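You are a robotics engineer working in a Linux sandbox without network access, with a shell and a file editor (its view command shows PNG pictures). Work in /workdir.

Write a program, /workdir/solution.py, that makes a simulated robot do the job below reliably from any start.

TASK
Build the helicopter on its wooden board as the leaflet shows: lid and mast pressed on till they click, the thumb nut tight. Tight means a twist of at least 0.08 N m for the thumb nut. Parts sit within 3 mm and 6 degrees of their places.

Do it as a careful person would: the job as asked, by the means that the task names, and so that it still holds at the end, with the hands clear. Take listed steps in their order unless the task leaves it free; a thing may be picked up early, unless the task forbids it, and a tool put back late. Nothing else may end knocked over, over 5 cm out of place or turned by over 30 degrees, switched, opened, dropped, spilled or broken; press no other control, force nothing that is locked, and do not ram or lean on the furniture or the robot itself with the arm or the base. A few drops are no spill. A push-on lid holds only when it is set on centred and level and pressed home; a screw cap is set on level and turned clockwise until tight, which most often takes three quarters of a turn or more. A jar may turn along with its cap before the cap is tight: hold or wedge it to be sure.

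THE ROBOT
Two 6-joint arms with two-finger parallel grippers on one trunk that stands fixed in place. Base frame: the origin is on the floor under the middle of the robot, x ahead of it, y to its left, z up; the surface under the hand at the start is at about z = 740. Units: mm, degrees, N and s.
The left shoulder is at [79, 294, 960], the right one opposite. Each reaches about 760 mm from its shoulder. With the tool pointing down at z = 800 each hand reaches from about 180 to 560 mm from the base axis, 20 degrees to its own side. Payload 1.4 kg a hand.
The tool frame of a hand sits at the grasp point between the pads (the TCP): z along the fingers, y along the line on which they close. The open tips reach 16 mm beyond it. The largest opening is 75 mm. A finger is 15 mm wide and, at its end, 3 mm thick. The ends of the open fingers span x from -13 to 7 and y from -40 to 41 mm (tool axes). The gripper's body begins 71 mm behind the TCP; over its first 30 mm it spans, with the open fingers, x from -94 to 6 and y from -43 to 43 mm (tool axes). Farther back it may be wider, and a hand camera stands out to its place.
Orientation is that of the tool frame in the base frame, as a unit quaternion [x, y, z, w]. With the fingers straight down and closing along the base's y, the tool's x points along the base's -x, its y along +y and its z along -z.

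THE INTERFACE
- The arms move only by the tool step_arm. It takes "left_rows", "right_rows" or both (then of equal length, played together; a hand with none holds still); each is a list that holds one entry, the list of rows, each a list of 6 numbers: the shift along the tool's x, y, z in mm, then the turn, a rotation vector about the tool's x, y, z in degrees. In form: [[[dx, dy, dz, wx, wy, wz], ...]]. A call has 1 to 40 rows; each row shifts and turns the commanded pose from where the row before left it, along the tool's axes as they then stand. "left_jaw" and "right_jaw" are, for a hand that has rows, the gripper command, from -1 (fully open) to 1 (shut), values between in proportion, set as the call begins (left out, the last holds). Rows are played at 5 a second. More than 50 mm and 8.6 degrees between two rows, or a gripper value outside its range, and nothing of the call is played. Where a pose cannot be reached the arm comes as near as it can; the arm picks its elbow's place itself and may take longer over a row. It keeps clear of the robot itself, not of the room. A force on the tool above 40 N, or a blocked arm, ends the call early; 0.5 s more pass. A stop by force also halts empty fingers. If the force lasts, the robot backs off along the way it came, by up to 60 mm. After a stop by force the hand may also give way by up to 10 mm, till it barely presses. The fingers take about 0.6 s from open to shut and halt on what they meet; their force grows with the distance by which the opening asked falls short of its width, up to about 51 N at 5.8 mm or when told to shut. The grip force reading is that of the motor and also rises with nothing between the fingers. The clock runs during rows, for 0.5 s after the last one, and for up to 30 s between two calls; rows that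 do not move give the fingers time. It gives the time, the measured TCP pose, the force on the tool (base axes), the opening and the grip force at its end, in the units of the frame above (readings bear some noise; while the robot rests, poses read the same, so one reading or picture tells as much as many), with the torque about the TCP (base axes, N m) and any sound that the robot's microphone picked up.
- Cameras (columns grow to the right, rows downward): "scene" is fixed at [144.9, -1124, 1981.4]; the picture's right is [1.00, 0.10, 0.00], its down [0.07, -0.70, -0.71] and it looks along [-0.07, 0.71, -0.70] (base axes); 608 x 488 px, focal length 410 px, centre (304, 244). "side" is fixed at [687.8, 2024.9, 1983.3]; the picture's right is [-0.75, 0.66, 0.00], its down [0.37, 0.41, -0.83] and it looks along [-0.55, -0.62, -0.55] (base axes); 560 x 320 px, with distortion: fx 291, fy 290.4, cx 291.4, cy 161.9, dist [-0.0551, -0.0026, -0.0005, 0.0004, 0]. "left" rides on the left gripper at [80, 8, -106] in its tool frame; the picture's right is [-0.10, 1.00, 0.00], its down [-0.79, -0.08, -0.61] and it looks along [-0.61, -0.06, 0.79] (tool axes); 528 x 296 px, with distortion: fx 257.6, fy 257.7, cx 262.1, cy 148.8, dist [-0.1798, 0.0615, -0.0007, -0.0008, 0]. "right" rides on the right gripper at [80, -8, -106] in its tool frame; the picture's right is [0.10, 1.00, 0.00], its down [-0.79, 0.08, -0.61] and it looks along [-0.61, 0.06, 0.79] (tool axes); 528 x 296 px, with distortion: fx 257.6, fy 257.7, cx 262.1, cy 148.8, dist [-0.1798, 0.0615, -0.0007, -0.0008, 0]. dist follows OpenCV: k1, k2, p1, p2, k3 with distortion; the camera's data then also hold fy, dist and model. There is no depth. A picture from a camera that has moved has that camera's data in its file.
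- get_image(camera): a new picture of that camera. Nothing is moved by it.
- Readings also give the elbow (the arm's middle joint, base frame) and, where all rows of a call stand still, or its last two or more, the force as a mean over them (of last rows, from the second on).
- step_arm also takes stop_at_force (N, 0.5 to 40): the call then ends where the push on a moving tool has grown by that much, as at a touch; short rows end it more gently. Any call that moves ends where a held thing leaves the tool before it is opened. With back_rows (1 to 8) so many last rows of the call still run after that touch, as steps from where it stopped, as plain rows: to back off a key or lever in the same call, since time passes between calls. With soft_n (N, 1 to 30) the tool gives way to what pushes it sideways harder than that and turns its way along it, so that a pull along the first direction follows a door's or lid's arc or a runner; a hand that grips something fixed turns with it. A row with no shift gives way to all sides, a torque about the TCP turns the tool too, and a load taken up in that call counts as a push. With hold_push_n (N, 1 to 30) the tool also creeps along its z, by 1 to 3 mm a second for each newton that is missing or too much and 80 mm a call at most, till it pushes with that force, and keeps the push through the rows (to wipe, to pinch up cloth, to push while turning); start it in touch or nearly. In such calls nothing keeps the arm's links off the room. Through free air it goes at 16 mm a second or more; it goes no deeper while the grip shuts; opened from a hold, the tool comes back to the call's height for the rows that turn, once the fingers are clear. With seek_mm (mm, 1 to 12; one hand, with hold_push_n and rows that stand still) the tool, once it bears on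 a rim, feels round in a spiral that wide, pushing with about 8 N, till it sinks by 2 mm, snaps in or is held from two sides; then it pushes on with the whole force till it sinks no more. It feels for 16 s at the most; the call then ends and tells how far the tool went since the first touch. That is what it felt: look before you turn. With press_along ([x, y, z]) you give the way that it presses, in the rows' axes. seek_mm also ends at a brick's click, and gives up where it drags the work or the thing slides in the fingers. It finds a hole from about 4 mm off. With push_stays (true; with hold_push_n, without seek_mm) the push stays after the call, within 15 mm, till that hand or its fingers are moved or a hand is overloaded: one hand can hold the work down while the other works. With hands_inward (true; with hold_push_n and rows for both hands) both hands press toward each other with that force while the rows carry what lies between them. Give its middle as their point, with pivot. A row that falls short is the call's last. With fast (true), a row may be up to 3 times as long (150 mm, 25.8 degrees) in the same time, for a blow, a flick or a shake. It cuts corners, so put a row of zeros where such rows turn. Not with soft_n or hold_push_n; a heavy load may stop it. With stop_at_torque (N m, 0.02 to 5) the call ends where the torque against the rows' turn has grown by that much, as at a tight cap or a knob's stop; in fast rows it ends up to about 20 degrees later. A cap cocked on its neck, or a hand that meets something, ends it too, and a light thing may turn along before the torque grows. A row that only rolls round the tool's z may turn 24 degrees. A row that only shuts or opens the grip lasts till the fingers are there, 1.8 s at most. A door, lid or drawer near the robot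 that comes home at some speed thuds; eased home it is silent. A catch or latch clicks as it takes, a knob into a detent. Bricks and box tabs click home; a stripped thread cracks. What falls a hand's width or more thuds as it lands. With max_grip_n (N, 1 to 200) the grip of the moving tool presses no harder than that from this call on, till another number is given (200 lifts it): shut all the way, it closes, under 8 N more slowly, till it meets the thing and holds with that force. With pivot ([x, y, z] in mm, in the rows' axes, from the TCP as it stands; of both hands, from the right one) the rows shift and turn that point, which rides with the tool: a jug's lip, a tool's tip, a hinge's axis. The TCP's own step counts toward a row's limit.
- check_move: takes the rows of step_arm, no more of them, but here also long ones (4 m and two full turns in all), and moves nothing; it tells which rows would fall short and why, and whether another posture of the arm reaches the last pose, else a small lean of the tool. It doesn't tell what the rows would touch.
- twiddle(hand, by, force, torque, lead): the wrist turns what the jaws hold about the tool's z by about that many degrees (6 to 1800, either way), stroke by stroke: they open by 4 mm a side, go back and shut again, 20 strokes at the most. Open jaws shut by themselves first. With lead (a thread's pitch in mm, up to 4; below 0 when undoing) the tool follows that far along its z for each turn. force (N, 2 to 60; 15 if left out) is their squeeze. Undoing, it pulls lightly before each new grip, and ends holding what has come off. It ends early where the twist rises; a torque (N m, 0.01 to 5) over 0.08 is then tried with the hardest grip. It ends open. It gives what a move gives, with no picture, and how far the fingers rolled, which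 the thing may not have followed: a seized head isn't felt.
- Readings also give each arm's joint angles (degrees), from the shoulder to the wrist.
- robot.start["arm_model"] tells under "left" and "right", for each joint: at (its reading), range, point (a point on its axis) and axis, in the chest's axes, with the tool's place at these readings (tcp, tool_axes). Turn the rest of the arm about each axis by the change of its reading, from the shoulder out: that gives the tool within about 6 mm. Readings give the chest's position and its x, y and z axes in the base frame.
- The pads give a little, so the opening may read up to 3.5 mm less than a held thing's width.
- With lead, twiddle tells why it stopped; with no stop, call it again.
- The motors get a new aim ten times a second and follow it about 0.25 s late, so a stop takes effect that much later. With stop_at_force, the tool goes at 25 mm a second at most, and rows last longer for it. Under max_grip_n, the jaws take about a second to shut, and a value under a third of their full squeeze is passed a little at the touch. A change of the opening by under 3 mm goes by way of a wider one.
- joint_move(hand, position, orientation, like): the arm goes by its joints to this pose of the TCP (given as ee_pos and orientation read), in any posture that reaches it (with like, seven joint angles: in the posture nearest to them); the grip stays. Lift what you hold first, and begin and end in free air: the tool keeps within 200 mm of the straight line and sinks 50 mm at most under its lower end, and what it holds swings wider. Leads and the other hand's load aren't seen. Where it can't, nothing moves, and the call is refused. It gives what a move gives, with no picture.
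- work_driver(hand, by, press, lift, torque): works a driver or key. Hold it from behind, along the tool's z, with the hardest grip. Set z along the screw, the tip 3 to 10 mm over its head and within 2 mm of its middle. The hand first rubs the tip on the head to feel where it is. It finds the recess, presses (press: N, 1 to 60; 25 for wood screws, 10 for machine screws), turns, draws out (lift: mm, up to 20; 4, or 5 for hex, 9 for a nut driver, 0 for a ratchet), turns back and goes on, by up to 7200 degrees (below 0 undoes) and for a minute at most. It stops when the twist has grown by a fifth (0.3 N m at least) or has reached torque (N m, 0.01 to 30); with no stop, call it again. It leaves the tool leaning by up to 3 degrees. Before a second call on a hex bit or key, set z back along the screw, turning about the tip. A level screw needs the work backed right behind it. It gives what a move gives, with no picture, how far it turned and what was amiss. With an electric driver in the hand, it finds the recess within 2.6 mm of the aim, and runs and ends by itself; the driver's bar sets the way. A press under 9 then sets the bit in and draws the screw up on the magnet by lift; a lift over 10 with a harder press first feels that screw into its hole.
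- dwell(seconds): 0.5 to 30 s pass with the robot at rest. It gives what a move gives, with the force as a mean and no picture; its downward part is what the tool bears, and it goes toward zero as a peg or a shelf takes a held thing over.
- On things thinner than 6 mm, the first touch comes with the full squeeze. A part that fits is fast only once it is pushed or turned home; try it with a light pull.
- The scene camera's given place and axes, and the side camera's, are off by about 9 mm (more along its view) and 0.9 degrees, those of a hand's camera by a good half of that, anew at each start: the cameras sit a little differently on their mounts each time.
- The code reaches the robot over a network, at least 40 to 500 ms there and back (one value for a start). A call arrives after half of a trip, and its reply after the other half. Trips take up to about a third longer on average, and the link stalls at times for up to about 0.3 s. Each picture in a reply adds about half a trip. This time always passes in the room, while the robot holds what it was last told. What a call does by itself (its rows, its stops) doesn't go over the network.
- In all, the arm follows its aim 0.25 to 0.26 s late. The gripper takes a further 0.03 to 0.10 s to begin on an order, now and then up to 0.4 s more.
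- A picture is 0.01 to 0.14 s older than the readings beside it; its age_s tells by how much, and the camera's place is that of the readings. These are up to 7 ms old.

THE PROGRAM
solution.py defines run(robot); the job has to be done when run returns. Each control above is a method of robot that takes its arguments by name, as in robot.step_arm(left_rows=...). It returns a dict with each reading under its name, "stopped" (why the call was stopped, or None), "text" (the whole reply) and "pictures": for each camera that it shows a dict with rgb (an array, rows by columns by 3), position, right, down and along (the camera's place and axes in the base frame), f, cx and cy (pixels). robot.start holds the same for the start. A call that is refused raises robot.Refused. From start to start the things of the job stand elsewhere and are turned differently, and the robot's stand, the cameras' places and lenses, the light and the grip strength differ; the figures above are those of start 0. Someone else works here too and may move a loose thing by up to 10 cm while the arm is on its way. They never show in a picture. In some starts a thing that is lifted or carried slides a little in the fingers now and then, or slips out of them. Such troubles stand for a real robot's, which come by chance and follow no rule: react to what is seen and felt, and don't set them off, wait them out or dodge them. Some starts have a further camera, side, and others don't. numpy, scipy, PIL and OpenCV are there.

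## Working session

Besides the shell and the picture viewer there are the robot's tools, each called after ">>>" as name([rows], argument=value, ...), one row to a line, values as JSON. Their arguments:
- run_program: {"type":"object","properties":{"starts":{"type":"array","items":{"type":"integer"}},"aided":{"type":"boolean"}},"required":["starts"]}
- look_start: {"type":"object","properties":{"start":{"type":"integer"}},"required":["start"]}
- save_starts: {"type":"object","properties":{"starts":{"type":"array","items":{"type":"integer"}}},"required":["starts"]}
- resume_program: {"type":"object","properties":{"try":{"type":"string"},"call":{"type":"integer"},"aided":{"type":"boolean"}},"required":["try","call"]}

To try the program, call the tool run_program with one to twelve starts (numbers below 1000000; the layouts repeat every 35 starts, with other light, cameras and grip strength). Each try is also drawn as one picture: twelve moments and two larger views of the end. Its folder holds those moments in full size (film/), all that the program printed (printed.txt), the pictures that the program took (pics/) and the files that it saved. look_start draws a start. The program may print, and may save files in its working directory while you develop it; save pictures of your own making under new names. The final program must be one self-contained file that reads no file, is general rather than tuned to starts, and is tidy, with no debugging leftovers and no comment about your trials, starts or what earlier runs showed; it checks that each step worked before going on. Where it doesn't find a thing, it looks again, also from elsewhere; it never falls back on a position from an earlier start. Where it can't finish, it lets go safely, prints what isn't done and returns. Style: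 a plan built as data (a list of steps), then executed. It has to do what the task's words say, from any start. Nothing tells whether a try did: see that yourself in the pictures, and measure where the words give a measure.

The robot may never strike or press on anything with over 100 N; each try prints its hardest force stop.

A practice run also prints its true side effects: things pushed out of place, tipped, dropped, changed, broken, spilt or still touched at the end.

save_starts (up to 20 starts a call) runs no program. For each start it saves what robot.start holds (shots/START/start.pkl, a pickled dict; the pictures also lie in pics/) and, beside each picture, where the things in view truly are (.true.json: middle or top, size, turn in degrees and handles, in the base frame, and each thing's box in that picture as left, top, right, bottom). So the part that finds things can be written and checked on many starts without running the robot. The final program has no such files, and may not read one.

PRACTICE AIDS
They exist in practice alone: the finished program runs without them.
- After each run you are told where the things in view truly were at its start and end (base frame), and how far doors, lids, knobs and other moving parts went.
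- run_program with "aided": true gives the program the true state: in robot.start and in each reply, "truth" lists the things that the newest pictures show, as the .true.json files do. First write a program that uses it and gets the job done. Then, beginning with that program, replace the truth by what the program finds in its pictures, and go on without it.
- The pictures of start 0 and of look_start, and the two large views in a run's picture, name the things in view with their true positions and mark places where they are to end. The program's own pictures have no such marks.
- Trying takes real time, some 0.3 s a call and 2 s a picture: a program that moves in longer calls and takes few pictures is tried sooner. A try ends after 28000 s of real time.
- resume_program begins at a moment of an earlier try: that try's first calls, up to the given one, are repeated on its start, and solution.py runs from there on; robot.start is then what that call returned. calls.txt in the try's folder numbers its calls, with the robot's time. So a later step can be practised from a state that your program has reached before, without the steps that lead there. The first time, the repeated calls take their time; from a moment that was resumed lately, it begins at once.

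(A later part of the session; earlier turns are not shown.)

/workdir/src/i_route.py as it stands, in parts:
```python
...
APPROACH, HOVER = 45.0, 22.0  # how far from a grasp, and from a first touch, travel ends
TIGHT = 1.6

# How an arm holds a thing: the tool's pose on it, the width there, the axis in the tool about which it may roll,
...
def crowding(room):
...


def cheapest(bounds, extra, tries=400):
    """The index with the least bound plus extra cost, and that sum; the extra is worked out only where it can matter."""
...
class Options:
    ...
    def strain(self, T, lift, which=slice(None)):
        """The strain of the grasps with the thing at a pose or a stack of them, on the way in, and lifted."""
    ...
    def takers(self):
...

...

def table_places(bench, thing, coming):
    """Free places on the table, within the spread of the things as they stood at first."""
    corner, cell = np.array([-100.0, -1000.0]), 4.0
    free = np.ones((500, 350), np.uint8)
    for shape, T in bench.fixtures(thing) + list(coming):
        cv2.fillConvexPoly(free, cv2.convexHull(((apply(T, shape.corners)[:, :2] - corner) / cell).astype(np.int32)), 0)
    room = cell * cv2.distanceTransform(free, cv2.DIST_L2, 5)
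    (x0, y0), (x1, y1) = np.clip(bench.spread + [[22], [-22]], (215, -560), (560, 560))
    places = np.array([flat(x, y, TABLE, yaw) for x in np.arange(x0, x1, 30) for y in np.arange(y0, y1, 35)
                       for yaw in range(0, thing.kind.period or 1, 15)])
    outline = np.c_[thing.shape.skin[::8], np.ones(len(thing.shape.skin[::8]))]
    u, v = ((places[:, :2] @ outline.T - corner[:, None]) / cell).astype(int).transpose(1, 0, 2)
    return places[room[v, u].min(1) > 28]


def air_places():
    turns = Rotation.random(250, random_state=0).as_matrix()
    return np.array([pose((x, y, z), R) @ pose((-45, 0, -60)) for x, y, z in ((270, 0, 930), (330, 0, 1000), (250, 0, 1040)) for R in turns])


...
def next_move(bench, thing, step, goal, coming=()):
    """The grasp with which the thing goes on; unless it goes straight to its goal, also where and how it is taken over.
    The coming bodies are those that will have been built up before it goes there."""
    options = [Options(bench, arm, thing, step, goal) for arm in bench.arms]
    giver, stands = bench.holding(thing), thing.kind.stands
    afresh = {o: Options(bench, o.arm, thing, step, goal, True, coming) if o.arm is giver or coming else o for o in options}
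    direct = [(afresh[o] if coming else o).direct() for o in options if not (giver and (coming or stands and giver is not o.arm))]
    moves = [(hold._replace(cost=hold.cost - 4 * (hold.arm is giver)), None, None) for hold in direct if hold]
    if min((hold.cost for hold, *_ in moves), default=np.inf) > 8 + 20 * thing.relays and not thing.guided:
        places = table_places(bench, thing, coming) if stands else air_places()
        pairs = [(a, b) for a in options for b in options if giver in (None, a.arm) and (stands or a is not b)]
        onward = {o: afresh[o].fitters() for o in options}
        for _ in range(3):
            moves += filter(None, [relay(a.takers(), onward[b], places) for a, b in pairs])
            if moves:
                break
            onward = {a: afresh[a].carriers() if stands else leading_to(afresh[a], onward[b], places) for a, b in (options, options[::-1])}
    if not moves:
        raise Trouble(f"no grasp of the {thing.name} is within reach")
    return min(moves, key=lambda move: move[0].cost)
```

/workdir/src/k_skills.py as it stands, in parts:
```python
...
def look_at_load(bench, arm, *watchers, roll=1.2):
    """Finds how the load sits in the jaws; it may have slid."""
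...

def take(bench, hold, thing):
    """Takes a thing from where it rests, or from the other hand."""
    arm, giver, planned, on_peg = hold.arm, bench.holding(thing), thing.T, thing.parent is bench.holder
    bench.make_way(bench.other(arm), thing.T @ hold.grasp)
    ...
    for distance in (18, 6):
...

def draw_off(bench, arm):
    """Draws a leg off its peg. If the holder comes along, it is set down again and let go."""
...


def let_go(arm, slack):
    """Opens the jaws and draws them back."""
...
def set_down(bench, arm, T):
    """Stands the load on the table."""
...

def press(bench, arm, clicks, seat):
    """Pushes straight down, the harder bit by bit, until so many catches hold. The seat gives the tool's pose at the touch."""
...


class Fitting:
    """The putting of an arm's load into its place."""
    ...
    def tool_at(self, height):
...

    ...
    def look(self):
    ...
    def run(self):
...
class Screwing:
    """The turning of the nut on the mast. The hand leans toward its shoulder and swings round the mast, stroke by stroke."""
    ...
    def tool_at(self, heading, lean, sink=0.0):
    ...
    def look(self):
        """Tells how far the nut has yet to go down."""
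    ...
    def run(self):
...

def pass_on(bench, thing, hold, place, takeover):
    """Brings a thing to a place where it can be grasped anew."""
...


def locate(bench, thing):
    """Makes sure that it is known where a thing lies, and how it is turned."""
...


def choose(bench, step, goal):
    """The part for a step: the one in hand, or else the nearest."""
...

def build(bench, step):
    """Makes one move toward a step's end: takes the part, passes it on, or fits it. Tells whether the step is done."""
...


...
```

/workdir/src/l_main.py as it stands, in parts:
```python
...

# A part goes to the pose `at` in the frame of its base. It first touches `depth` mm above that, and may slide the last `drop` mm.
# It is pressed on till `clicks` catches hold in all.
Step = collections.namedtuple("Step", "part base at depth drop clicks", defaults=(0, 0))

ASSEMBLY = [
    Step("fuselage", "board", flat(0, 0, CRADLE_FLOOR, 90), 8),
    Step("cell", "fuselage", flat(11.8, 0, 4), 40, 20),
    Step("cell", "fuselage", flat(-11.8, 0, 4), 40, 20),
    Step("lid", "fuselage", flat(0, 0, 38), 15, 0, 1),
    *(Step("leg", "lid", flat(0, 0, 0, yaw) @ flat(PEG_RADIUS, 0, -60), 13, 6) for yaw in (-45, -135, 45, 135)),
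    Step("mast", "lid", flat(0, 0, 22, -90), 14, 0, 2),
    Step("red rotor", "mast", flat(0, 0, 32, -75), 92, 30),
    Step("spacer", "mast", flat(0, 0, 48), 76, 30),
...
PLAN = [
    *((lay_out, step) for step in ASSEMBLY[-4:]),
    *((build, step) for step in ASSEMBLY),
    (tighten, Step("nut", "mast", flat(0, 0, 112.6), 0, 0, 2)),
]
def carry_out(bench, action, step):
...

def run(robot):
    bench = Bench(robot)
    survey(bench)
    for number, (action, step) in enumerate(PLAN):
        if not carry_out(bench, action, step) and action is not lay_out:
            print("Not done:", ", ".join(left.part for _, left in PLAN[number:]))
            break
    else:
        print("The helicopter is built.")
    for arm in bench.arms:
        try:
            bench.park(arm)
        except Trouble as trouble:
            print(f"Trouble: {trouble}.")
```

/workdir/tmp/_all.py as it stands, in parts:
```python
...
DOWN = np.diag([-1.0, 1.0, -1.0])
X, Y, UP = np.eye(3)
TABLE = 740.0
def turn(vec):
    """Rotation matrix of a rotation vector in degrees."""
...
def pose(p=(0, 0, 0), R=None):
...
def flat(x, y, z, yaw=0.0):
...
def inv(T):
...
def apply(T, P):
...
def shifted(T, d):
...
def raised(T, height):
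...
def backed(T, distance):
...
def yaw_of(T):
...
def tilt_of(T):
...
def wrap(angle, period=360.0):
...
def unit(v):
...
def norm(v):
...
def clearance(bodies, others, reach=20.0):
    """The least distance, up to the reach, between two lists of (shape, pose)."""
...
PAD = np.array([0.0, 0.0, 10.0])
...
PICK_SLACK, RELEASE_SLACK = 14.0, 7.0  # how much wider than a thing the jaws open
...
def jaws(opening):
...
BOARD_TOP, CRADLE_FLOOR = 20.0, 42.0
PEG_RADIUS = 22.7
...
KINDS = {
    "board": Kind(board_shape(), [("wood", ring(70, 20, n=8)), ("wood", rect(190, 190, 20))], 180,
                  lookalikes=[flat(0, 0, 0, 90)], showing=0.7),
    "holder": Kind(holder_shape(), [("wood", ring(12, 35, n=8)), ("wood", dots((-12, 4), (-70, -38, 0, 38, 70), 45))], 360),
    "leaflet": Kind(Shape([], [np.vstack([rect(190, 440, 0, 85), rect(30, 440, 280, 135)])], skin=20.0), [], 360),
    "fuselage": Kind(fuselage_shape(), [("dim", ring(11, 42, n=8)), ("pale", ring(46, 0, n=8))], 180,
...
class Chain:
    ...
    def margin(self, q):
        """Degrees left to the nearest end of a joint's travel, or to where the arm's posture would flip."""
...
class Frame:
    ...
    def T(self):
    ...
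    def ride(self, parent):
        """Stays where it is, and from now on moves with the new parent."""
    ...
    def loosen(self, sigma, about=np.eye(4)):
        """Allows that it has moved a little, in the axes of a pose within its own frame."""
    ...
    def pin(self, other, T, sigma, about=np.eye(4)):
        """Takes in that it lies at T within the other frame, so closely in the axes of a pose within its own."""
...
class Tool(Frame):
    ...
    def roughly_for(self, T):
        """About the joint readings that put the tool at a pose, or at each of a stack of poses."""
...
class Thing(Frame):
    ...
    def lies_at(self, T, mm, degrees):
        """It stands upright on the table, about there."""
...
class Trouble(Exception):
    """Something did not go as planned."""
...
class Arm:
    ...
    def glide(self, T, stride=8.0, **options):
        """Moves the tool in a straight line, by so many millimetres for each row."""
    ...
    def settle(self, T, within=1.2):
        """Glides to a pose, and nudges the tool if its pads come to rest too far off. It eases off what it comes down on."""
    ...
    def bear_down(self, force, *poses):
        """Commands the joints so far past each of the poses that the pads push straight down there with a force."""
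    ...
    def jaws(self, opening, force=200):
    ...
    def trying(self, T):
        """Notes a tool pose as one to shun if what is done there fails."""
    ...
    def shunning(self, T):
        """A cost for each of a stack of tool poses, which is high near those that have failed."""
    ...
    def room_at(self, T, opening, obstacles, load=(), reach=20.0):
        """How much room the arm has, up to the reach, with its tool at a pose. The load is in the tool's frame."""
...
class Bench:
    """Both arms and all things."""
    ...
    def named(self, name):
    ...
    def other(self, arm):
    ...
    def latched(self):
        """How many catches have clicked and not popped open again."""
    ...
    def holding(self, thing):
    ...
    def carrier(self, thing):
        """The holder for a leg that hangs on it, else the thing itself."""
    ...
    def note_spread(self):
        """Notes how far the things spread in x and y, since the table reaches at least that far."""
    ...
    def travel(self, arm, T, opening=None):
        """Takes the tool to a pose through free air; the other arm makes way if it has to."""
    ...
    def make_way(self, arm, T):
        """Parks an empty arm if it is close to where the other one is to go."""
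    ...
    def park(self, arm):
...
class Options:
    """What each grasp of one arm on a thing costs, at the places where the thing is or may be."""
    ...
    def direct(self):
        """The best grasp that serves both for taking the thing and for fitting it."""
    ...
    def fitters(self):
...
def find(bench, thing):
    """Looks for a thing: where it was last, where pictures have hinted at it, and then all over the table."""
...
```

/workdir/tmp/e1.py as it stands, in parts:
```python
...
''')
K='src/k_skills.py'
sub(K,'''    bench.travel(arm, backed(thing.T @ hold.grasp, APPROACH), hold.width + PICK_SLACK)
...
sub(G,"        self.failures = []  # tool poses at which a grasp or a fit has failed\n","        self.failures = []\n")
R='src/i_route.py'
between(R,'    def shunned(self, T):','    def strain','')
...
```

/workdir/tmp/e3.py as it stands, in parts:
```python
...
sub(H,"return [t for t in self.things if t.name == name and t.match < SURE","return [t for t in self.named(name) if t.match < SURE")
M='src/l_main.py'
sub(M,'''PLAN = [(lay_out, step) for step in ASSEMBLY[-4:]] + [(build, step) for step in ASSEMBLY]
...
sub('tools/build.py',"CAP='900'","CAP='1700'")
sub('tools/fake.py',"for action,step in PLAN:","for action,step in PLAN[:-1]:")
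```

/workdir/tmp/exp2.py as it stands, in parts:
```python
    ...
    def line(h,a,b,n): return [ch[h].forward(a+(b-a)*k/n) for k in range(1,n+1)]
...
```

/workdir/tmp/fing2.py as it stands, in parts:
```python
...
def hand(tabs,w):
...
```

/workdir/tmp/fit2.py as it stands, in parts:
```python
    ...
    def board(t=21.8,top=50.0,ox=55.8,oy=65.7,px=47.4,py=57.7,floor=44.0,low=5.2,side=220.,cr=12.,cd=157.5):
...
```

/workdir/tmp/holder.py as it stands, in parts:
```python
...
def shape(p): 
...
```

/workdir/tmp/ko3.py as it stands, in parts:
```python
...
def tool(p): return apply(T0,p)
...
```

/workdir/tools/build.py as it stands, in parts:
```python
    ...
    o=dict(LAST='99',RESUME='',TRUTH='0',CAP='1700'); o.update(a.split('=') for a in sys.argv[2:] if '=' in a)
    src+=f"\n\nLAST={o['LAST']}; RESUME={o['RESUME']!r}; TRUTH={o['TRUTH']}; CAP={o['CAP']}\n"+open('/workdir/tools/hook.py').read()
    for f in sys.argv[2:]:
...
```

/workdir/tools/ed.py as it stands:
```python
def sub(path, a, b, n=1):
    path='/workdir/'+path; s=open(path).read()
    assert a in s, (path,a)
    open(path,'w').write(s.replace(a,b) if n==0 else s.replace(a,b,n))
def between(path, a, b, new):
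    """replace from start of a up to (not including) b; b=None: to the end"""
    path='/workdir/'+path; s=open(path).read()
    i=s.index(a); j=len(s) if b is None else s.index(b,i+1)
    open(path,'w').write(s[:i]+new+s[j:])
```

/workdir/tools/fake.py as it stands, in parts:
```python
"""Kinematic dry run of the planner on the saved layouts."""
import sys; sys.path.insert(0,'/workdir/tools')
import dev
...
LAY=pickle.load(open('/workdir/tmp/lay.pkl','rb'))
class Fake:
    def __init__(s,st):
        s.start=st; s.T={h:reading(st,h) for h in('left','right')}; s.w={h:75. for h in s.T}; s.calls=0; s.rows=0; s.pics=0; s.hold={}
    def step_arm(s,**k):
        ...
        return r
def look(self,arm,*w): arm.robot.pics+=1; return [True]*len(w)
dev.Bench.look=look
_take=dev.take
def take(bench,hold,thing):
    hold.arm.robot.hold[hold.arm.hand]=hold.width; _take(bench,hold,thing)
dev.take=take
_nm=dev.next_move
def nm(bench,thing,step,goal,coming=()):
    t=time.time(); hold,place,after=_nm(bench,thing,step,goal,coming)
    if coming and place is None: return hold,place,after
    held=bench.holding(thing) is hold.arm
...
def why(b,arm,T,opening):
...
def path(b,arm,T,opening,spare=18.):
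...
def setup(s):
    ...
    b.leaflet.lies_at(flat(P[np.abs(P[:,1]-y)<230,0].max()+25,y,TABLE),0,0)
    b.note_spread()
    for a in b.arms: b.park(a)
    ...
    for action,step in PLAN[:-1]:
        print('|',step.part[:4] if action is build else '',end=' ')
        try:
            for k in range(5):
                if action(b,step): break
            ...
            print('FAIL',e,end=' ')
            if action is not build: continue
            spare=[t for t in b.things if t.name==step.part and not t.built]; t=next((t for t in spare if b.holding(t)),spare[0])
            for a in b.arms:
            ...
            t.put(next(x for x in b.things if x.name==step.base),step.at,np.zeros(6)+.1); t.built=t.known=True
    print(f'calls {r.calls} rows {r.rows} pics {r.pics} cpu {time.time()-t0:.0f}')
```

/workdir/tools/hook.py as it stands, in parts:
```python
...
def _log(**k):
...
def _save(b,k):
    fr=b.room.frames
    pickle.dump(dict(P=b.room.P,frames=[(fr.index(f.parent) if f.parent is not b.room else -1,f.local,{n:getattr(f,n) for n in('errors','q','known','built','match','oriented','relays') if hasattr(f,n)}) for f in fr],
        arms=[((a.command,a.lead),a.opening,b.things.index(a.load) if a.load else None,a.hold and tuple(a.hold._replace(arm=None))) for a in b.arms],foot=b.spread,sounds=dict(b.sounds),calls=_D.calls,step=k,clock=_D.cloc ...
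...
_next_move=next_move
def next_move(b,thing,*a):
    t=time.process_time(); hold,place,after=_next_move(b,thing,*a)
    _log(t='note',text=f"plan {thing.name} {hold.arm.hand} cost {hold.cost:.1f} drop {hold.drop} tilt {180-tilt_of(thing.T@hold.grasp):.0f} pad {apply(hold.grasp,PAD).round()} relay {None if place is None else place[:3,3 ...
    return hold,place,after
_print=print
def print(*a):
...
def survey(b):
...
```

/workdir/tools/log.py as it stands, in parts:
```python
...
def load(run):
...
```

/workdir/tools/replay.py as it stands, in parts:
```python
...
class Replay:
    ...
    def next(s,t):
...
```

View /workdir/tmp/v.png

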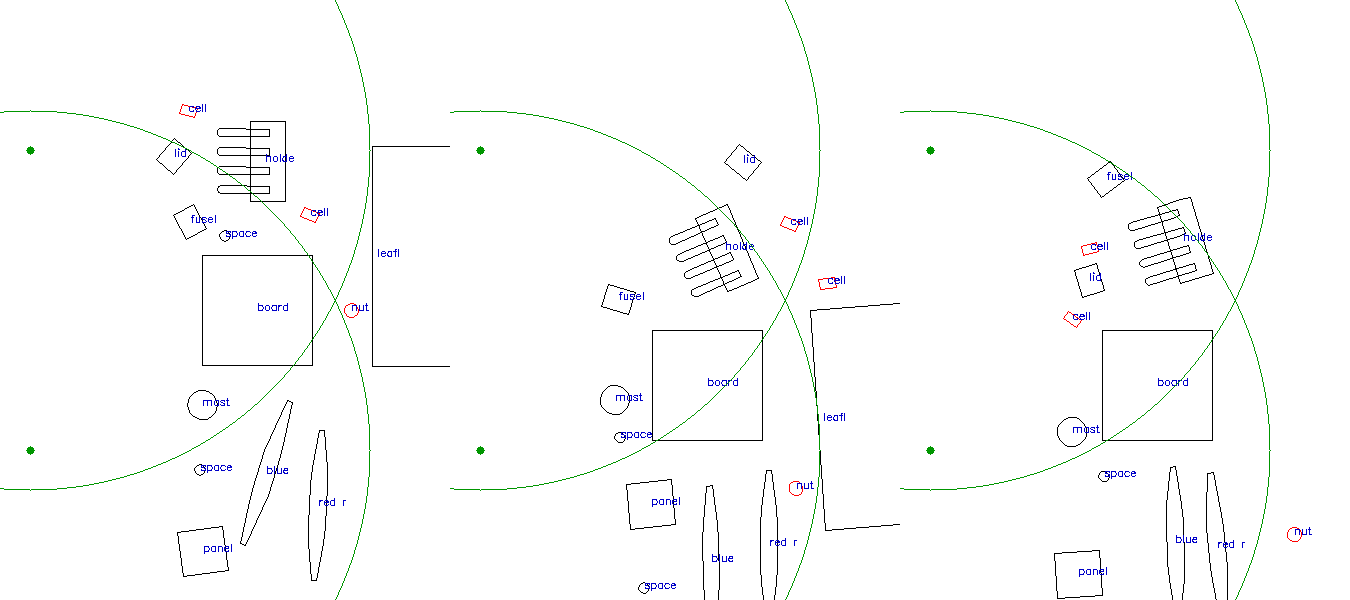

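```bash
cd /workdir; cat > tmp/e2.py <<'EOF'
import sys; sys.path.insert(0,'/workdir/tools')
from ed import *
K='src/k_skills.py'
between(K,'def take(bench, hold, thing):','def draw_off','''def grasp(bench, hold, thing):
    """Closes the jaws on a thing, looking at it on the way."""
    arm, giver, planned = hold.arm, bench.holding(thing), thing.T
    bench.make_way(bench.other(arm), thing.T @ hold.grasp)
    bench.travel(arm, backed(thing.T @ hold.grasp, APPROACH), hold.width + PICK_SLACK)
    for distance in (18, 6):
        if giver:
            look_at_load(bench, giver)
        found, = bench.look(arm, thing)
        if found is False or norm(thing.T[:3, 3] - planned[:3, 3]) > 25:
            arm.glide(backed(arm.tool.T, 30 * (distance < 18)))
            thing.match = bench.carrier(thing).match = 0.0
            raise Trouble(f"the {thing.name} is not where it was")
        arm.glide(backed(thing.T @ hold.grasp, distance))
    arm.settle(thing.T @ hold.grasp)
    arm.jaws(0)
    if not -4.5 < arm.opening - hold.width < 2.5:
        width = arm.opening
        arm.jaws(hold.width + PICK_SLACK)
        arm.glide(backed(arm.tool.T, APPROACH))
        thing.match = bench.carrier(thing).match = 0.0
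        raise Trouble(f"the jaws missed the {thing.name} and stood at {width:.1f} mm")
    pad = hold.grasp @ pose(PAD)
    thing.ride(arm.tool)
    thing.loosen((0.7, 1.5, 0.7, 1.5, 1.5, 1.5), pad)
    thing.pin(arm.tool, inv(hold.grasp), (3, 0.25, 3, 1, 4, 1), pad)
    arm.load, arm.hold = thing, hold


def take(bench, hold, thing):
    """Takes a thing from where it rests, or from the other hand."""
    arm, giver, on_peg = hold.arm, bench.holding(thing), thing.parent is bench.holder
    with arm.trying(thing.T @ hold.grasp):
        grasp(bench, hold, thing)
        if giver:
            let_go(giver, PICK_SLACK)
        elif on_peg:
            draw_off(bench, arm)
        elif not thing.guided:
            arm.glide(raised(arm.tool.T, thing.lift), 5)
        look_at_load(bench, arm, roll=5)


''')
sub(K,'''def press(bench''','''def withdraw(bench, arm):
    """Lays down what the arm still holds, and parks it."""
    if arm.load and arm.load.guided:
        let_go(arm, RELEASE_SLACK)
    elif arm.load:
        set_down(bench, arm, resting_place(bench, arm))
    bench.park(arm)


def draw_in(bench, thing):
    """Drags a thing that no grasp reaches toward a shoulder."""
    arm, hold, opening, shifts = drag_for(bench, thing)
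    with arm.trying(thing.T @ hold):
        bench.make_way(bench.other(arm), thing.T @ hold)
        bench.travel(arm, shy_of(thing.T @ hold, 30), opening)
        for distance in (12, 4, 0):
            if bench.look(arm, thing)[0] is False:
                arm.glide(shy_of(thing.T @ hold, 30))
                raise Trouble(f"the {thing.name} is not where it was")
            arm.glide(shy_of(thing.T @ hold, distance), 5, learn=0.6 * (distance > 0))
        if thing.kind.period:
            arm.jaws(0)
            arm.glide(shifted(arm.tool.T, shifts[-1]), 4, learn=0)
            arm.jaws(opening)
        else:
            arm.bear_down(7, *(shifted(thing.T @ hold, shift) for shift in [shifts[0], shifts[0], *shifts]))
        arm.glide(raised(arm.tool.T, 12), 4, learn=0)
        arm.glide(shy_of(arm.tool.T, 25))
    thing.lies_at(shifted(thing.T, shifts[-1]), 10, 20)
    thing.match = 0.0


def press(bench''')
between(K,'def pass_on(','def locate','')
between(K,'def build(bench, step):',None,'''def prepare(bench, thing, step, goal, coming=()):
    """The grasp that serves both to take a part and to fit it. While there is none, it moves the part a stage on instead."""
    hold, place, takeover = next_move(bench, thing, step, goal, coming)
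    if hold is None:
        return draw_in(bench, thing)
    if place is None:
        return hold
    if hold.arm.load is not thing:
        take(bench, hold, thing)
    thing.relays += 1
    with hold.arm.trying(place @ hold.grasp):
        if thing.kind.stands:
            set_down(bench, hold.arm, place)
        else:
            bench.travel(hold.arm, place @ inv(thing.local))
            take(bench, takeover, thing)


def attach(bench, step):
    """Makes one move toward a step's end: passes the part on, takes it, or fits it. Tells whether the step is done."""
    base, = bench.named(step.base)
    goal = base.T @ step.at
    thing = choose(bench, step, goal)
    hold = prepare(bench, thing, step, goal)
    if hold is None:
        return False
    if hold.arm.load is not thing:
        take(bench, hold, thing)
        if not thing.guided:
            return False
    with hold.arm.trying(goal @ flat(0, 0, 0, hold.spin) @ hold.grasp):
        Fitting(bench, hold, step, base).run()
    return True


def lay_out(bench, step):
    """Moves a part that the rotors would later put out of reach. Tells whether none such is left."""
    poses, coming = {"board": bench.board.T}, []
    for earlier in [*itertools.takewhile(lambda other: other is not step, ASSEMBLY), step]:
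        poses[earlier.part] = poses[earlier.base] @ earlier.at
        coming.append((KINDS[earlier.part].shape, poses[earlier.part]))
    for thing in sorted(bench.named(step.part), key=lambda t: not bench.holding(t)):
        locate(bench, thing)
        if prepare(bench, thing, step, poses[step.part], coming[:-1]) is None:
            return False
    return True


''')
R='src/i_route.py'
between(R,'    places = np.array([flat(x, y, TABLE, yaw) for x','    outline =','''    yaws = range(0, 360 if bench.holding(thing) else thing.kind.period or 1, 15)
    places = np.array([flat(x, y, TABLE, yaw) @ rest for x in np.arange(x0, x1, 30) for y in np.arange(y0, y1, 35)
                       for yaw in yaws for rest in thing.kind.rests])
''')
sub(R,'''def air_places():''','''def resting_place(bench, arm):
    """A place on the table where an arm can lay its load down."""
    places, fixtures = table_places(bench, arm.load), bench.fixtures()
    tools, opening = places @ inv(arm.load.local), arm.hold.width + PICK_SLACK
    _, index = cheapest(arm.strain(tools) + arm.strain(tools @ pose(-APPROACH * UP)) + tools[:, 2, 2],
                        lambda k: crowding(min(arm.room_at(backed(tools[k], d), opening, fixtures) for d in (0, APPROACH))), 3000)
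    if index is None:
        raise Trouble(f"there is no place to lay the {arm.load.name} down")
    return places[index]


def air_places():''')
sub(R,'def table_places(bench, thing, coming):','def table_places(bench, thing, coming=()):')
sub(R,'''    The coming bodies are those that will have been built up before it goes there."""''','''    The coming bodies are those that will have been built up before it goes there. No grasp tells that it is out of reach."""''')
sub(R,'''    giver, stands = bench.holding(thing), thing.kind.stands
''','''    giver, stands = bench.holding(thing), thing.kind.stands
    if thing.parent is bench.room and stands and not any(len(o.takers()[1]) for o in options):
        return None, None, None
''')
open('/workdir/'+R,'a').write('''def shy_of(T, distance):
    return raised(backed(T, distance), distance)


def drag_holds(kind):
    """Tool poses on a thing for dragging it, their costs, and the opening.
    A ring takes the lowest fingertip in its hole; other things are gripped askew, and turn as the jaws close."""
    if kind.period:
        skews = np.array([-45, -30, -15, 15, 30, 45])
        turns = [(turn((0, 0, skew)) @ g[:3, :3], apply(g, PAD)) for skew in skews for g in kind.grasps]
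        return np.array([pose(pad - R @ PAD, R) for R, pad in turns]), np.repeat(np.abs(skews) / 6, len(kind.grasps)), 60.0
    hole, corners = (kind.shape.corners[:, 2].max() - 1.5) * UP, jaws(50).corners
    turns = [turn((0, 0, heading)) @ turn((0, -lean, 0)) @ DOWN @ turn((0, 0, roll))
             for heading in range(0, 360, 6) for lean in range(30, 81, 4) for roll in (-110, -90, -70, 70, 90, 110)]
    return np.array([pose(hole - R @ corners[(corners @ R[2]).argmin()], R) for R in turns]), np.array([R[2, 2] + 1 for R in turns]), 50.0


def drag_for(bench, thing):
    """The arm, its tool's pose on a thing, the opening, and the shifts by which the thing can be dragged toward that shoulder."""
    holds, costs, opening = drag_holds(thing.kind)
    tools, fixtures, body = thing.T @ holds, bench.fixtures(thing), [(thing.shape, thing.T)]

    def shifts(a, k):
        arm = bench.arms[a]
        inward = unit((arm.chain.point[0] - thing.T[:3, 3]) * (1, 1, 0))
        if min(arm.room_at(shy_of(tools[k], d), opening, fixtures + body * bool(d or thing.kind.period), reach=4) for d in (0, 12, 30)) < 3:
            return []
        return list(itertools.takewhile(lambda shift: arm.room_at(shifted(tools[k], shift), opening, fixtures, reach=4) > 3
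                                        and clearance([(thing.shape, shifted(thing.T, shift))], fixtures) > 8,
                                        [distance * inward for distance in range(0, 61, 5)]))

    _, index = cheapest(np.array([arm.strain(tools) + arm.shunning(tools) + costs for arm in bench.arms]),
                        lambda a, k: (13 - count) / 2 if (count := len(shifts(a, k))) > 3 else np.inf, 1500)
    if index is None:
        raise Trouble(f"the {thing.name} is out of reach")
    return bench.arms[index[0]], holds[index[1]], opening, shifts(*index)


''')
M='src/l_main.py'
between(M,'# A part goes to','    Step("red rotor"','''# A part goes to the pose `at` in the frame of its base. It first touches `depth` mm above that, and may slide the last `drop` mm.
# Held up on a rim, it is felt in within `seek` mm. It is pressed on till `clicks` catches hold in all.
Step = collections.namedtuple("Step", "part base at depth drop seek clicks", defaults=(0, 0, 0, 0))

ASSEMBLY = [
    Step("fuselage", "board", flat(0, 0, CRADLE_FLOOR, 90), 8, seek=3),
    *(Step("cell", "fuselage", flat(x, 0, 4), 40, 20, seek=3) for x in (11.8, -11.8)),
    Step("lid", "fuselage", flat(0, 0, 38), 15, clicks=1),
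    *(Step("leg", "lid", flat(0, 0, 0, yaw) @ flat(PEG_RADIUS, 0, -60), 12, 6, seek=3) for yaw in (-45, -135, 45, 135)),
    Step("mast", "lid", flat(0, 0, 22, -90), 14, clicks=2),
''')
sub(M,'(build, step)','(attach, step)')
sub(M,'flat(0, 0, 112.6), 0, 0, 2))','flat(0, 0, 112.6), clicks=2))')
between(M,'def run(robot):',None,'''def run(robot):
    bench = Bench(robot)
    survey(bench)
    for number, (action, step) in enumerate(PLAN):
        if not carry_out(bench, action, step) and action is not lay_out:
            print("Not done:", ", ".join(f"{action.__name__} the {step.part}" for action, step in PLAN[number:]))
            break
    else:
        print("The helicopter is built." if bench.latched() >= step.clicks else "Not done: the lid or the mast has not clicked home.")
    for arm in bench.arms:
        try:
            withdraw(bench, arm)
        except Trouble as trouble:
            print(f"Trouble: {trouble}.")
''')
H='tools/hook.py'
sub(H,"'oriented','relays')","'oriented','relays','guided','fittings')")
sub(H,'''hold,place,after=_next_move(b,thing,*a)
''','''hold,place,after=_next_move(b,thing,*a)
    if hold is None: _log(t='note',text=f"drag {thing.name} from {thing.T[:2,3].round()}"); return hold,place,after
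''')
F='tools/fake.py'
sub(F,'class Fake:\n','class Fake:\n    class Refused(Exception): pass\n')
sub(F,"    if coming and place is None: return","    if hold is None: print('DRAG',thing.name,thing.T[:2,3].round(),end=' ',flush=True); return hold,place,after\n    if coming and place is None: return")
sub(F,'action is build','action is attach'); sub(F,'action is not build','action is not attach')
sub(F,"def look(self,arm,*w): arm.robot.pics+=1; return [True]*len(w)","def look(self,arm,*w):\n    arm.robot.pics+=1\n    for t in w: t.match=1\n    return [True]*len(w)\ndef find(b,t): t.match=1\ndev.find=find")
sub(F,"    b.note_spread()","    LF={4:(754,88,0),12:(746,-240,4),24:(682,-80,-2)}\n    if s in LF: b.leaflet.lies_at(flat(*LF[s][:2],TABLE,LF[s][2]),0,0)\n    b.note_spread()")
sub(F,"for k in range(5):","for k in range(8):")
sub(F,"_nm=dev.next_move","""_df=dev.drag_for
def df(b,t):
    t0=time.time(); arm,hold,o,sh=_df(b,t); T=t.T@hold; arm.robot.hold[arm.hand]=19
    print(f"<{arm.hand} lean {180-tilt_of(T):.0f} ydip {T[2,1]:.2f} yaw {yaw_of(hold@inv(pose(R=DOWN))):.0f} pull {norm(sh[-1]):.0f} margin {arm.chain.margin(arm.tool.roughly_for(T)):.0f} room {arm.room_at(T,o,b.fixtures(t)):.0f} {time.time()-t0:.0f}s>",end=' ',flush=True); return arm,hold,o,sh
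dev.drag_for=df
_nm=dev.next_move""")
EOF
python tmp/e2.py; export OMP_NUM_THREADS=1 OPENBLAS_NUM_THREADS=1; (timeout 500 python tools/fake.py 4 20 > tmp/d1.txt 2>&1 &  timeout 500 python tools/fake.py 12 24 > tmp/d2.txt 2>&1; wait); cat tmp/d1.txt tmp/d2.txt | cut -c1-1500
```

```text
#4 board [515. -20.] |  |  L7.8t0>relay[11s] |  |  DRAG nut [703. -21.] <right lean 50 ydip 0.77 yaw -96 pull 60 margin 28 room 12 0s> R9.5t40>relay | fuse L0.4t28 | cell L1.8t24d16 | cell L2.0t36d16 | lid L1.9t32 | leg L9.4t64@82>relay | leg R10.1t76@82>relay | leg L2.0t20d6@92 | leg L19.4t54@47>relay R12.4t28@93>relay L7.2t78@47>relay | mast R0.4t28 | red  R2.6t36@19 | spac R2.4t32d6[11s] | blue R2.1t32@10 | spac R2.4t32d6[7s] | pane R0.5t32 | nut R1.9t32 calls 402 rows 2658 pics 237 cpu 81

#20 board [ 515. -170.] |  |  |  |  DRAG nut [ 789. -469.] <right lean 70 ydip -0.88 yaw -164 pull 60 margin 22 room 12 0s> | fuse R1.1t40 | cell R1.2t12d12 | cell R1.7t24d12 | lid R0.6t0 | leg L9.8t58@47>relay | leg L10.0t68@67>relay | leg L2.8t40d6@92 | leg R3.2t56d6@92 | mast R0.2t20 | red  R2.7t32d3@19 | spac R2.1t24d6[14s] | blue R1.8t24@10 | spac R2.1t24d6[10s] | pane R0.3t24 | nut R2.6t52 calls 359 rows 2497 pics 212 cpu 68

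#12 board [ 515. -170.] |  |  |  |  | fuse R0.1t12 | cell DRAG cell [755.  33.] FAIL the cell is out of reach | cell DRAG cell [680. 152.] <left lean 48 ydip 0.00 yaw 75 pull 60 margin 41 room 15 0s> L5.2t28>relay R1.2t12d12 | lid L5.6t12>relay R0.6t0 | leg L9.6t56@82>relay | leg L9.7t53@27>relay | leg L2.8t40d6@92 | leg R3.0t48d6@92 | mast R0.2t20 | red  R2.7t32d3@19 | spac R2.1t24d6[10s] | blue R1.8t24@10 | spac R2.1t24d6[13s] | pane R0.3t24 | nut R2.2t40 calls 361 rows 2436 pics 209 cpu 72

#24 board [ 465. -120.] |  |  FAIL no grasp of the spacer is within reach |  |  DRAG nut [ 719. -337.] <right lean 38 ydip 0.62 yaw -114 pull 60 margin 27 room 12 0s> | fuse R0.1t12 | cell L2.0t36d16 | cell R2.3t48d16 | lid L2.5t48 | leg L9.3t68@82>relay | leg L9.2t68@67>relay | leg L2.3t24d6@92 | leg R3.9t72d3@92 | mast R0.1t16 | red  R2.7t32d3@19 | spac R2.0t20d6[11s] | blue R1.7t20@11 | spac DRAG spacer [654. -60.] <left lean 58 ydip -0.85 yaw -162 pull 60 margin 31 room 10 2s> DRAG spacer [603. -29.] FAIL the spacer is out of reach | pane R0.3t24 | nut R1.8t28 calls 339 rows 2319 pics 202 cpu 54
```

```bash
cd /workdir; export OMP_NUM_THREADS=1 OPENBLAS_NUM_THREADS=1; cat > tmp/t24.py <<'EOF'
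import sys; sys.path.insert(0,'/workdir/tools')
from fake import *
r,b=setup(24)
step=ASSEMBLY[-3]; print(step.part)
poses, coming = {"board": b.board.T}, []
for earlier in [*itertools.takewhile(lambda other: other is not step, ASSEMBLY), step]:
    poses[earlier.part] = poses[earlier.base] @ earlier.at
    coming.append((KINDS[earlier.part].shape, poses[earlier.part]))
print(b.spread)
for t in b.named('spacer'):
    print(t.T[:3,3], len(table_places(b,t,coming[:-1])))
    for a in b.arms:
        o=Options(b,a,t,step,poses['spacer']); f=Options(b,a,t,step,poses['spacer'],True,coming[:-1])
        print(a.hand,'takers',len(o.takers()[1]),o.takers()[2][:3],'fitters',len(f.fitters()[1]),f.fitters()[2][:3], 'direct',f.direct() and f.direct().cost)
r,b=setup(12)
t=[t for t in b.named('cell') if t.T[0,3]>700][0]
holds,costs,opening=drag_holds(t.kind); tools=t.T@holds; arm=b.arms[0]
st=arm.strain(tools); ok=np.flatnonzero(np.isfinite(st)); print(len(ok))
rows=[]
for k in ok:
    T=tools[k]
    if T[2,2]>0: continue
    rows.append((min(arm.room_at(T,opening,b.fixtures(t)),20),arm.room_at(T,opening,[(t.shape,t.T)]),arm.room_at(T,opening,[]),180-tilt_of(T),costs[k]*6,arm.chain.margin(arm.tool.roughly_for(T)),*apply(holds[k],PAD),k))
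rows=np.array(sorted(rows,key=lambda r:-r[2]))
print(rows[:15].round(1))
for row in rows[:4]: print(why(b,arm,tools[int(row[-1])],opening))
EOF
python tmp/t24.py
```

```text
spacer
[[ 295.49 -518.29]
 [ 732.78  294.8 ]]
[654. -60. 740.] 15
left takers 0 [] fitters 24 [1.23 1.23 1.23] direct None
right takers 6 [1.52 1.52 1.52] fitters 24 [0.76 0.76 0.76] direct None
[ 320. -140.  740.] 15
left takers 24 [1.31 0.95 1.31] fitters 24 [1.23 1.23 1.23] direct 3.078440207092809
right takers 24 [0.53 1.31 1.52] fitters 24 [0.76 0.76 0.76] direct 2.8197181720442837
86
[[  -1.     5.5    5.5   64.    30.    16.4    0.    10.    45.  1154. ]
 [  -1.    -1.    -1.    88.    45.    27.1    0.     0.    41.   248. ]
 [  -1.    -1.    -1.    84.    45.    28.     0.     0.    41.   249. ]
 [  -1.    -1.    -1.    80.    45.    26.4    0.     0.    41.   250. ]
 [  -1.    -1.    -1.    76.    45.    22.6    0.     0.    41.   251. ]
 [  -1.    -1.    -1.    72.    45.    15.5    0.     0.    41.   252. ]
 [  -1.    -1.    -1.    88.    45.    31.2    0.    10.    45.   428. ]
 [  -1.    -1.    -1.    84.    45.    33.3    0.    10.    45.   429. ]
 [  -1.    -1.    -1.    80.    45.    34.5    0.    10.    45.   430. ]
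 [  -1.    -1.    -1.    76.    45.    31.6    0.    10.    45.   431. ]
 [  -1.    -1.    -1.    72.    45.    26.8    0.    10.    45.   432. ]
 [  -1.    -1.    -1.    68.    45.    18.9    0.    10.    45.   433. ]
 [  -1.    -1.    -1.    88.    45.    19.4    0.   -10.    45.   608. ]
 [  -1.    -1.    -1.    84.    45.    19.3    0.   -10.    45.   609. ]
 [  -1.    -1.    -1.    80.    45.    16.6    0.   -10.    45.   610. ]]
(['jaws-cell10 9', 'hous-holder1 -1'], 'margin 16')
(['jaws-cell10 9', 'fore-holder1 -1', 'fore-leg14 -1', 'fore-leg15 -1', 'wrist-holder1 -1', 'wrist-leg14 -1', 'wrist-leg15 -1', 'wrist-leg16 7'], 'margin 27')
(['jaws-cell10 9', 'fore-holder1 -1', 'fore-leg14 -1', 'fore-leg15 -1', 'wrist-holder1 -1', 'wrist-leg14 -1', 'wrist-leg15 -1', 'wrist-leg16 9'], 'margin 28')
(['jaws-cell10 9', 'hous-cell12 10', 'fore-holder1 -1', 'fore-leg14 -1', 'fore-leg15 -1', 'wrist-holder1 -1', 'wrist-leg14 -1', 'wrist-leg15 -1'], 'margin 26')
```

```bash
cd /workdir; export OMP_NUM_THREADS=1 OPENBLAS_NUM_THREADS=1; cat > tmp/t12.py <<'EOF'
import sys; sys.path.insert(0,'/workdir/tools')
from fake import *
r,b=setup(12)
t=[t for t in b.named('cell') if t.T[0,3]>700][0]; arm=b.arms[0]; print(yaw_of(t.T), b.holder.T[:3,3], yaw_of(b.holder.T))
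fx=[f for f in b.fixtures(t)]
rows=[]
for heading,lean,roll,y,z in itertools.product(range(-45,0,5),range(54,76,2),range(-40,41,10),(6,10,14),(40,44,48)):
    R=turn((0,0,heading))@turn((0,-lean,0))@DOWN@turn((0,0,roll))
    pad=apply(t.T,(0,y,z)); T=pose(pad-R@PAD,R)
    m=arm.chain.margin(arm.tool.roughly_for(T))
    if m<6: continue
    room=arm.room_at(T,45,fx,reach=10)
    if room>2:
        c=t.T[:3,:3].T@R[:,1]
        rows.append((abs(np.degrees(np.arcsin(c[2]))),np.degrees(np.arctan(c[1]/c[0])),heading,lean,roll,y,z,m,room))
rows=np.array(sorted(rows,key=lambda r:r[0]+abs(r[1])/3)); print(len(rows)); print(rows[:25].round(0))
EOF
python tmp/t12.py
```

```text
98.0 [550.54 102.   740.  ] -157.0
159
[[  0. -43. -35.  66.   0.   6.  48.   8.   3.]
 [  0. -43. -35.  66.   0.  10.  48.  16.   3.]
 [  0. -48. -40.  66.   0.  14.  48.  14.   3.]
 [  9. -37. -25.  64.  10.   6.  48.  11.   2.]
 [  9. -43. -30.  62.  10.  14.  40.  13.   3.]
 [  9. -43. -30.  62.  10.  14.  44.  13.   3.]
 [  9. -43. -30.  62.  10.  14.  48.  13.   4.]
 [  9. -42. -30.  64.  10.   6.  48.   9.   6.]
 [  9. -42. -30.  64.  10.  10.  48.  16.   6.]
 [  9. -42. -30.  64.  10.  14.  48.  21.   4.]
 [  9. -48. -35.  62.  10.  14.  40.   7.   3.]
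 [  9. -48. -35.  62.  10.  14.  44.   8.   7.]
 [  9. -48. -35.  62.  10.  14.  48.   8.   8.]
 [  9. -47. -35.  64.  10.  10.  48.  12.   6.]
 [  9. -47. -35.  64.  10.  14.  48.  18.   6.]
 [ 18. -37. -20.  64.  20.   6.  44.  11.   2.]
 [ 18. -37. -20.  64.  20.   6.  48.  11.   4.]
 [ 18. -43. -25.  62.  20.  10.  40.  10.   4.]
 [ 18. -43. -25.  62.  20.  10.  44.  10.   8.]
 [ 18. -43. -25.  62.  20.  10.  48.  11.  10.]
 [ 18. -43. -25.  62.  20.  14.  40.  16.   4.]
 [ 18. -43. -25.  62.  20.  14.  44.  17.   6.]
 [ 18. -43. -25.  62.  20.  14.  48.  17.   8.]
 [ 18. -42. -25.  64.  20.   6.  44.  13.   2.]
 [ 18. -42. -25.  64.  20.   6.  48.  14.   6.]]
```

```bash
cd /workdir; export OMP_NUM_THREADS=1 OPENBLAS_NUM_THREADS=1; cat > tmp/e3.py <<'EOF'
import sys; sys.path.insert(0,'/workdir/tools')
from ed import *
R='src/i_route.py'
between(R,'def drag_holds(kind):',None,'''def drag_holds(kind):
    """Tool poses on a thing for dragging it, their costs, and the opening.
    A ring takes the lowest fingertip in its hole; other things are gripped askew, and turn as the jaws close."""
    if kind.period:
        rows = [(pose(apply(g, PAD) + 2 * UP, turn((0, 0, skew)) @ g[:3, :3] @ turn((0, 0, roll))) @ pose(-PAD), abs(skew) / 6 + abs(roll) / 3)
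                for skew in (-42, -30, -15, 0, 15, 30, 42) for roll in (-12, 0, 12) for g in kind.grasps if g[2, 2] < 0]
    else:
        hole, corners = (kind.shape.corners[:, 2].max() - 1.5) * UP, jaws(DRAG_OPENING).corners
        turns = [turn((0, 0, heading)) @ turn((0, -lean, 0)) @ DOWN @ turn((0, 0, roll))
                 for heading in range(0, 360, 6) for lean in range(30, 81, 4) for roll in (-110, -90, -70, 70, 90, 110)]
        rows = [(pose(hole - R @ corners[(corners @ R[2]).argmin()], R), R[2, 2] + 1) for R in turns]
    return map(np.array, zip(*rows))


def drag_for(bench, thing):
    """The arm, its tool's pose on a thing, and the shifts by which the thing can be dragged nearer to that shoulder."""
    holds, costs = drag_holds(thing.kind)
    tools, fixtures, body = thing.T @ holds, bench.fixtures(thing), [(thing.shape, thing.T)]

    def drag(a, k):
        arm = bench.arms[a]
        if any(arm.room_at(shy_of(tools[k], d), DRAG_OPENING, fixtures + body * bool(d or thing.kind.period), reach=4) < 3 for d in (0, 12, 30)):
            return np.inf, []
        inward, lines = unit((arm.chain.point[0] - thing.T[:3, 3]) * (1, 1, 0)), []
        for veer in (0, -30, 30, -60, 60):
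            shifts = list(itertools.takewhile(lambda shift: arm.room_at(shifted(tools[k], shift), DRAG_OPENING, fixtures, reach=4) >= 3
                                              and clearance([(thing.shape, shifted(thing.T, shift))], fixtures) > 8,
                                              [distance * turn((0, 0, veer)) @ inward for distance in range(0, 61, 6)]))
            if len(shifts) > 4:
                lines.append(((60 - shifts[-1] @ inward) / 10, shifts))
        return min(lines, key=lambda line: line[0], default=(np.inf, []))

    _, index = cheapest(np.array([arm.strain(tools) + arm.shunning(tools) + costs for arm in bench.arms]), lambda a, k: drag(a, k)[0], 3000)
    if index is None:
        raise Trouble(f"the {thing.name} is out of reach")
    return bench.arms[index[0]], holds[index[1]], drag(*index)[1]


''')
sub(R,'its dragging','x') if False else None
sub(R,'Tool poses on a thing for dragging it, their costs, and the opening.','Tool poses on a thing for dragging it, and their costs.')
sub(R,'TIGHT = 1.6\n','TIGHT, DRAG_OPENING = 1.6, 50\n')
sub(R,"yaws = range(0, 360 if bench.holding(thing) else thing.kind.period or 1, 15)\n    places","places")
sub(R,"for yaw in yaws for rest","for yaw in range(0, 360, 20) for rest")
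K='src/k_skills.py'
sub(K,'arm, hold, opening, shifts = drag_for','arm, hold, shifts = drag_for')
sub(K,'shy_of(thing.T @ hold, 30), opening)','shy_of(thing.T @ hold, 30), DRAG_OPENING)')
sub(K,'            arm.jaws(opening)\n','            arm.jaws(DRAG_OPENING)\n')
F='tools/fake.py'
sub(F,'arm,hold,o,sh=_df(b,t)','arm,hold,sh=_df(b,t); o=50'); sub(F,'return arm,hold,o,sh','return arm,hold,sh')
sub(F,'pull {norm(sh[-1]):.0f}','pull {sh[-1][:2].round()} pad {apply(hold,PAD).round()}')
sub(F,"t=next((t for t in spare if b.holding(t)),spare[0])","t=next((t for t in spare if b.holding(t)),LASTT[0])")
sub(F,"    t=time.time(); hold,place,after=_nm","    LASTT[0]=thing; t=time.time(); hold,place,after=_nm")
sub(F,"_nm=dev.next_move","LASTT=[None]\n_nm=dev.next_move")
sub(F,"    return hold,place,after\ndev.next_move=nm","    return hold,place,after\ndev.next_move=nm")
EOF
python tmp/e3.py; (timeout 500 python tools/fake.py 4 20 > tmp/d1.txt 2>&1 &  timeout 500 python tools/fake.py 12 24 > tmp/d2.txt 2>&1; wait); cat tmp/d1.txt tmp/d2.txt | cut -c1-1500
```

```text
#4 board [515. -20.] |  |  L7.8t0>relay[31s] |  |  DRAG nut [703. -21.] <right lean 50 ydip 0.77 yaw -96 pull [-55. -24.] pad [12. -7. 37.] margin 28 room 12 0s> R9.5t40>relay[14s] | fuse L0.4t28 | cell L1.8t24d16 | cell L2.0t36d16 | lid L1.9t32 | leg L9.4t64@82>relay | leg R10.1t76@82>relay | leg L2.0t20d6@92 | leg L19.4t54@47>relay R12.4t28@93>relay L7.2t78@47>relay | mast R0.4t28 | red  R2.6t36@19 | spac R2.4t32d6[6s] | blue R2.1t32@10 | spac R2.4t32d6[7s] | pane R0.5t32 | nut R1.9t32 calls 401 rows 2655 pics 237 cpu 98

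#20 board [ 515. -170.] |  |  |  |  DRAG nut [ 789. -469.] <right lean 70 ydip -0.88 yaw -164 pull [-58.  14.] pad [ 1.  5. 40.] margin 22 room 12 0s> | fuse R1.1t40 | cell R1.2t12d12 | cell R1.7t24d12 | lid R0.6t0 | leg L9.8t58@47>relay | leg L10.0t68@67>relay | leg L2.8t40d6@92 | leg R3.2t56d6@92 | mast R0.2t20 | red  R2.7t32d3@19 | spac R2.1t24d6[14s] | blue R1.8t24@10 | spac R2.1t24d6[11s] | pane R0.3t24 | nut R2.6t52 calls 359 rows 2488 pics 212 cpu 68

#12 board [ 515. -170.] |  |  |  |  | fuse R0.1t12 | cell DRAG cell [755.  33.] <left lean 64 ydip 0.00 yaw -132 pull [-9. 59.] pad [ 0. 10. 47.] margin 7 room 4 0s> DRAG cell [746.  92.] <left lean 60 ydip 0.00 yaw -120 pull [-29.  31.] pad [  0. -10.  47.] margin 15 room 11 1s> DRAG cell [717. 123.] <left lean 60 ydip 0.00 yaw -150 pull [-38. -38.] pad [ 0.  0. 43.] margin 25 room 5 1s> DRAG cell [679.  85.] <left lean 64 ydip 0.00 yaw -165 pull [-35.  -7.] pad [ 0.  0. 43.] margin 25 room 3 1s> L6.7t40>relay R1.2t12d12 | cell DRAG cell [680. 152.] <left lean 52 ydip 0.00 yaw 75 pull [-58.  14.] pad [ 0. 10. 47.] margin 49 room 7 0s> L5.2t28>relay R1.2t12d12 | lid L5.6t12>relay R0.6t0 | leg L9.6t56@82>relay | leg L9.7t53@27>relay | leg L2.8t40d6@92 | leg R3.0t48d6@92 | mast R0.2t20 | red  R2.7t32d3@19 | spac R2.1t24d6[8s] | blue R1.8t24@10 | spac R2.1t24d6[11s] | pane R0.3t24 | nut R2.2t40 calls 434 rows 2982 pics 239 cpu 67

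#24 board [ 465. -120.] |  |  R9.5t44>relay[12s] |  |  DRAG nut [ 719. -337.] <right lean 38 ydip 0.62 yaw -114 pull [-60.   3.] pad [ 14. -12.  34.] margin 27 room 12 0s> | fuse R0.1t12 | cell L2.0t36d16 | cell R2.3t48d16 | lid L2.5t48 | leg L9.3t68@82>relay | leg L9.2t68@67>relay | leg L2.3t24d6@92 | leg R3.9t72d3@92 | mast R0.1t16 | red  R2.7t32d3@19 | spac R2.0t20d6[11s] | blue R1.7t20@11 | spac R2.0t20d6[12s] | pane R0.3t24 | nut R1.8t28 calls 366 rows 2468 pics 217 cpu 84
```

```bash
cd /workdir; export OMP_NUM_THREADS=1 OPENBLAS_NUM_THREADS=1; cat > tmp/e4.py <<'EOF'
import sys; sys.path.insert(0,'/workdir/tools')
from ed import *
K='src/k_skills.py'
sub(K,'''    thing.lies_at(shifted(thing.T, shifts[-1]), 10, 20)
''','''    skew = wrap(np.degrees(np.arctan2(hold[1, 1], hold[0, 1])), 90)
    thing.lies_at(shifted(thing.T, shifts[-1]) @ flat(0, 0, 0, skew), 10, 20)
''')
F='tools/fake.py'
sub(F,"    print(f'calls {r.calls}","""    try:
        b.park(b.arms[0]); b.park(b.arms[1]); sc=Screwing(b,PLAN[-1][1]); b.travel(sc.arm,backed(sc.tool_at(sc.headings[0],sc.lean),APPROACH),40); print(f'| screw {sc.arm.hand[0]} lean {sc.lean} span {np.ptp(sc.headings)}',end=' ')
    except Trouble as e: print('| screw FAIL',e,end=' ')
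    print(f'calls {r.calls}""")
EOF
python tmp/e4.py; cat > tmp/tw.py <<'EOF'
import sys; sys.path.insert(0,'/workdir/tools')
from fake import *
for s,name in ((0,'leg'),(3,'cell'),(7,'red rotor'),(9,'leg'),(9,'nut')):
    r,b=setup(s); step=next(x for x in ASSEMBLY if x.part==name); goal=flat(480,-100,800)
    t=choose(b,step,goal); hold,_,_=next_move(b,t,step,goal); take(b,hold,t); t0=time.time()
    try: withdraw(b,hold.arm); print('ok',name,t.T[:3,3].round(),round(time.time()-t0))
    except Trouble as e: print('FAIL',name,e)
EOF
(timeout 500 python tools/fake.py 12 3 > tmp/d1.txt 2>&1 &  timeout 500 python tmp/tw.py > tmp/d2.txt 2>&1; wait); cat tmp/d1.txt tmp/d2.txt | cut -c1-1500
```

```text
#12 board [ 515. -170.] |  |  |  |  | fuse R0.1t12 | cell DRAG cell [755.  33.] <left lean 64 ydip 0.00 yaw -132 pull [-9. 59.] pad [ 0. 10. 47.] margin 7 room 4 0s> L3.1t60d16 | cell DRAG cell [680. 152.] <left lean 52 ydip 0.00 yaw 75 pull [-58.  14.] pad [ 0. 10. 47.] margin 49 room 7 0s> L5.3t40>relay R1.2t12d12 | lid L5.6t12>relay[6s] R0.6t0 | leg L9.6t56@82>relay | leg L9.7t53@27>relay | leg L2.8t40d6@92 | leg R3.0t48d6@92 | mast R0.2t20 | red  R2.7t32d3@19 | spac R2.1t24d6[10s] | blue R1.8t24@10 | spac R2.1t24d6[12s] | pane R0.3t24 | nut R2.2t40 | screw r lean 36 span 112 calls 395 rows 2748 pics 225 cpu 78

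#3 board [465. -20.] |  |  |  |  R7.1t0>relay[20s] | fuse R0.1t12 | cell R1.4t16d12 | cell L1.6t24d12 | lid L1.3t20 | leg L9.6t72@82>relay | leg R9.8t64@47>relay | leg L2.0t20d6@92 | leg L19.2t60@47>relay R12.1t28@93>relay L6.9t78@47>relay | mast R0.3t24 | red  R2.7t32d3@19 | spac R2.3t28d6[8s] | blue R1.9t28@11 | spac R2.2t28d6 | pane R0.4t28 | nut R1.7t28 | screw r lean 36 span 112 calls 393 rows 2644 pics 229 cpu 74

   nopath left [531. 352. 813.] (['jaws-leg17 3'], 'margin 38') -> [ 270.  440. 1010.] ([], 'margin 5')
FAIL leg the left arm finds no free way
ok cell [ 277. -467.  740.] 0
ok red rotor [ 242. -496.  740.] 4
ok leg [485. 210. 740.] 1
ok nut [ 305. -455.  740.] 1
```

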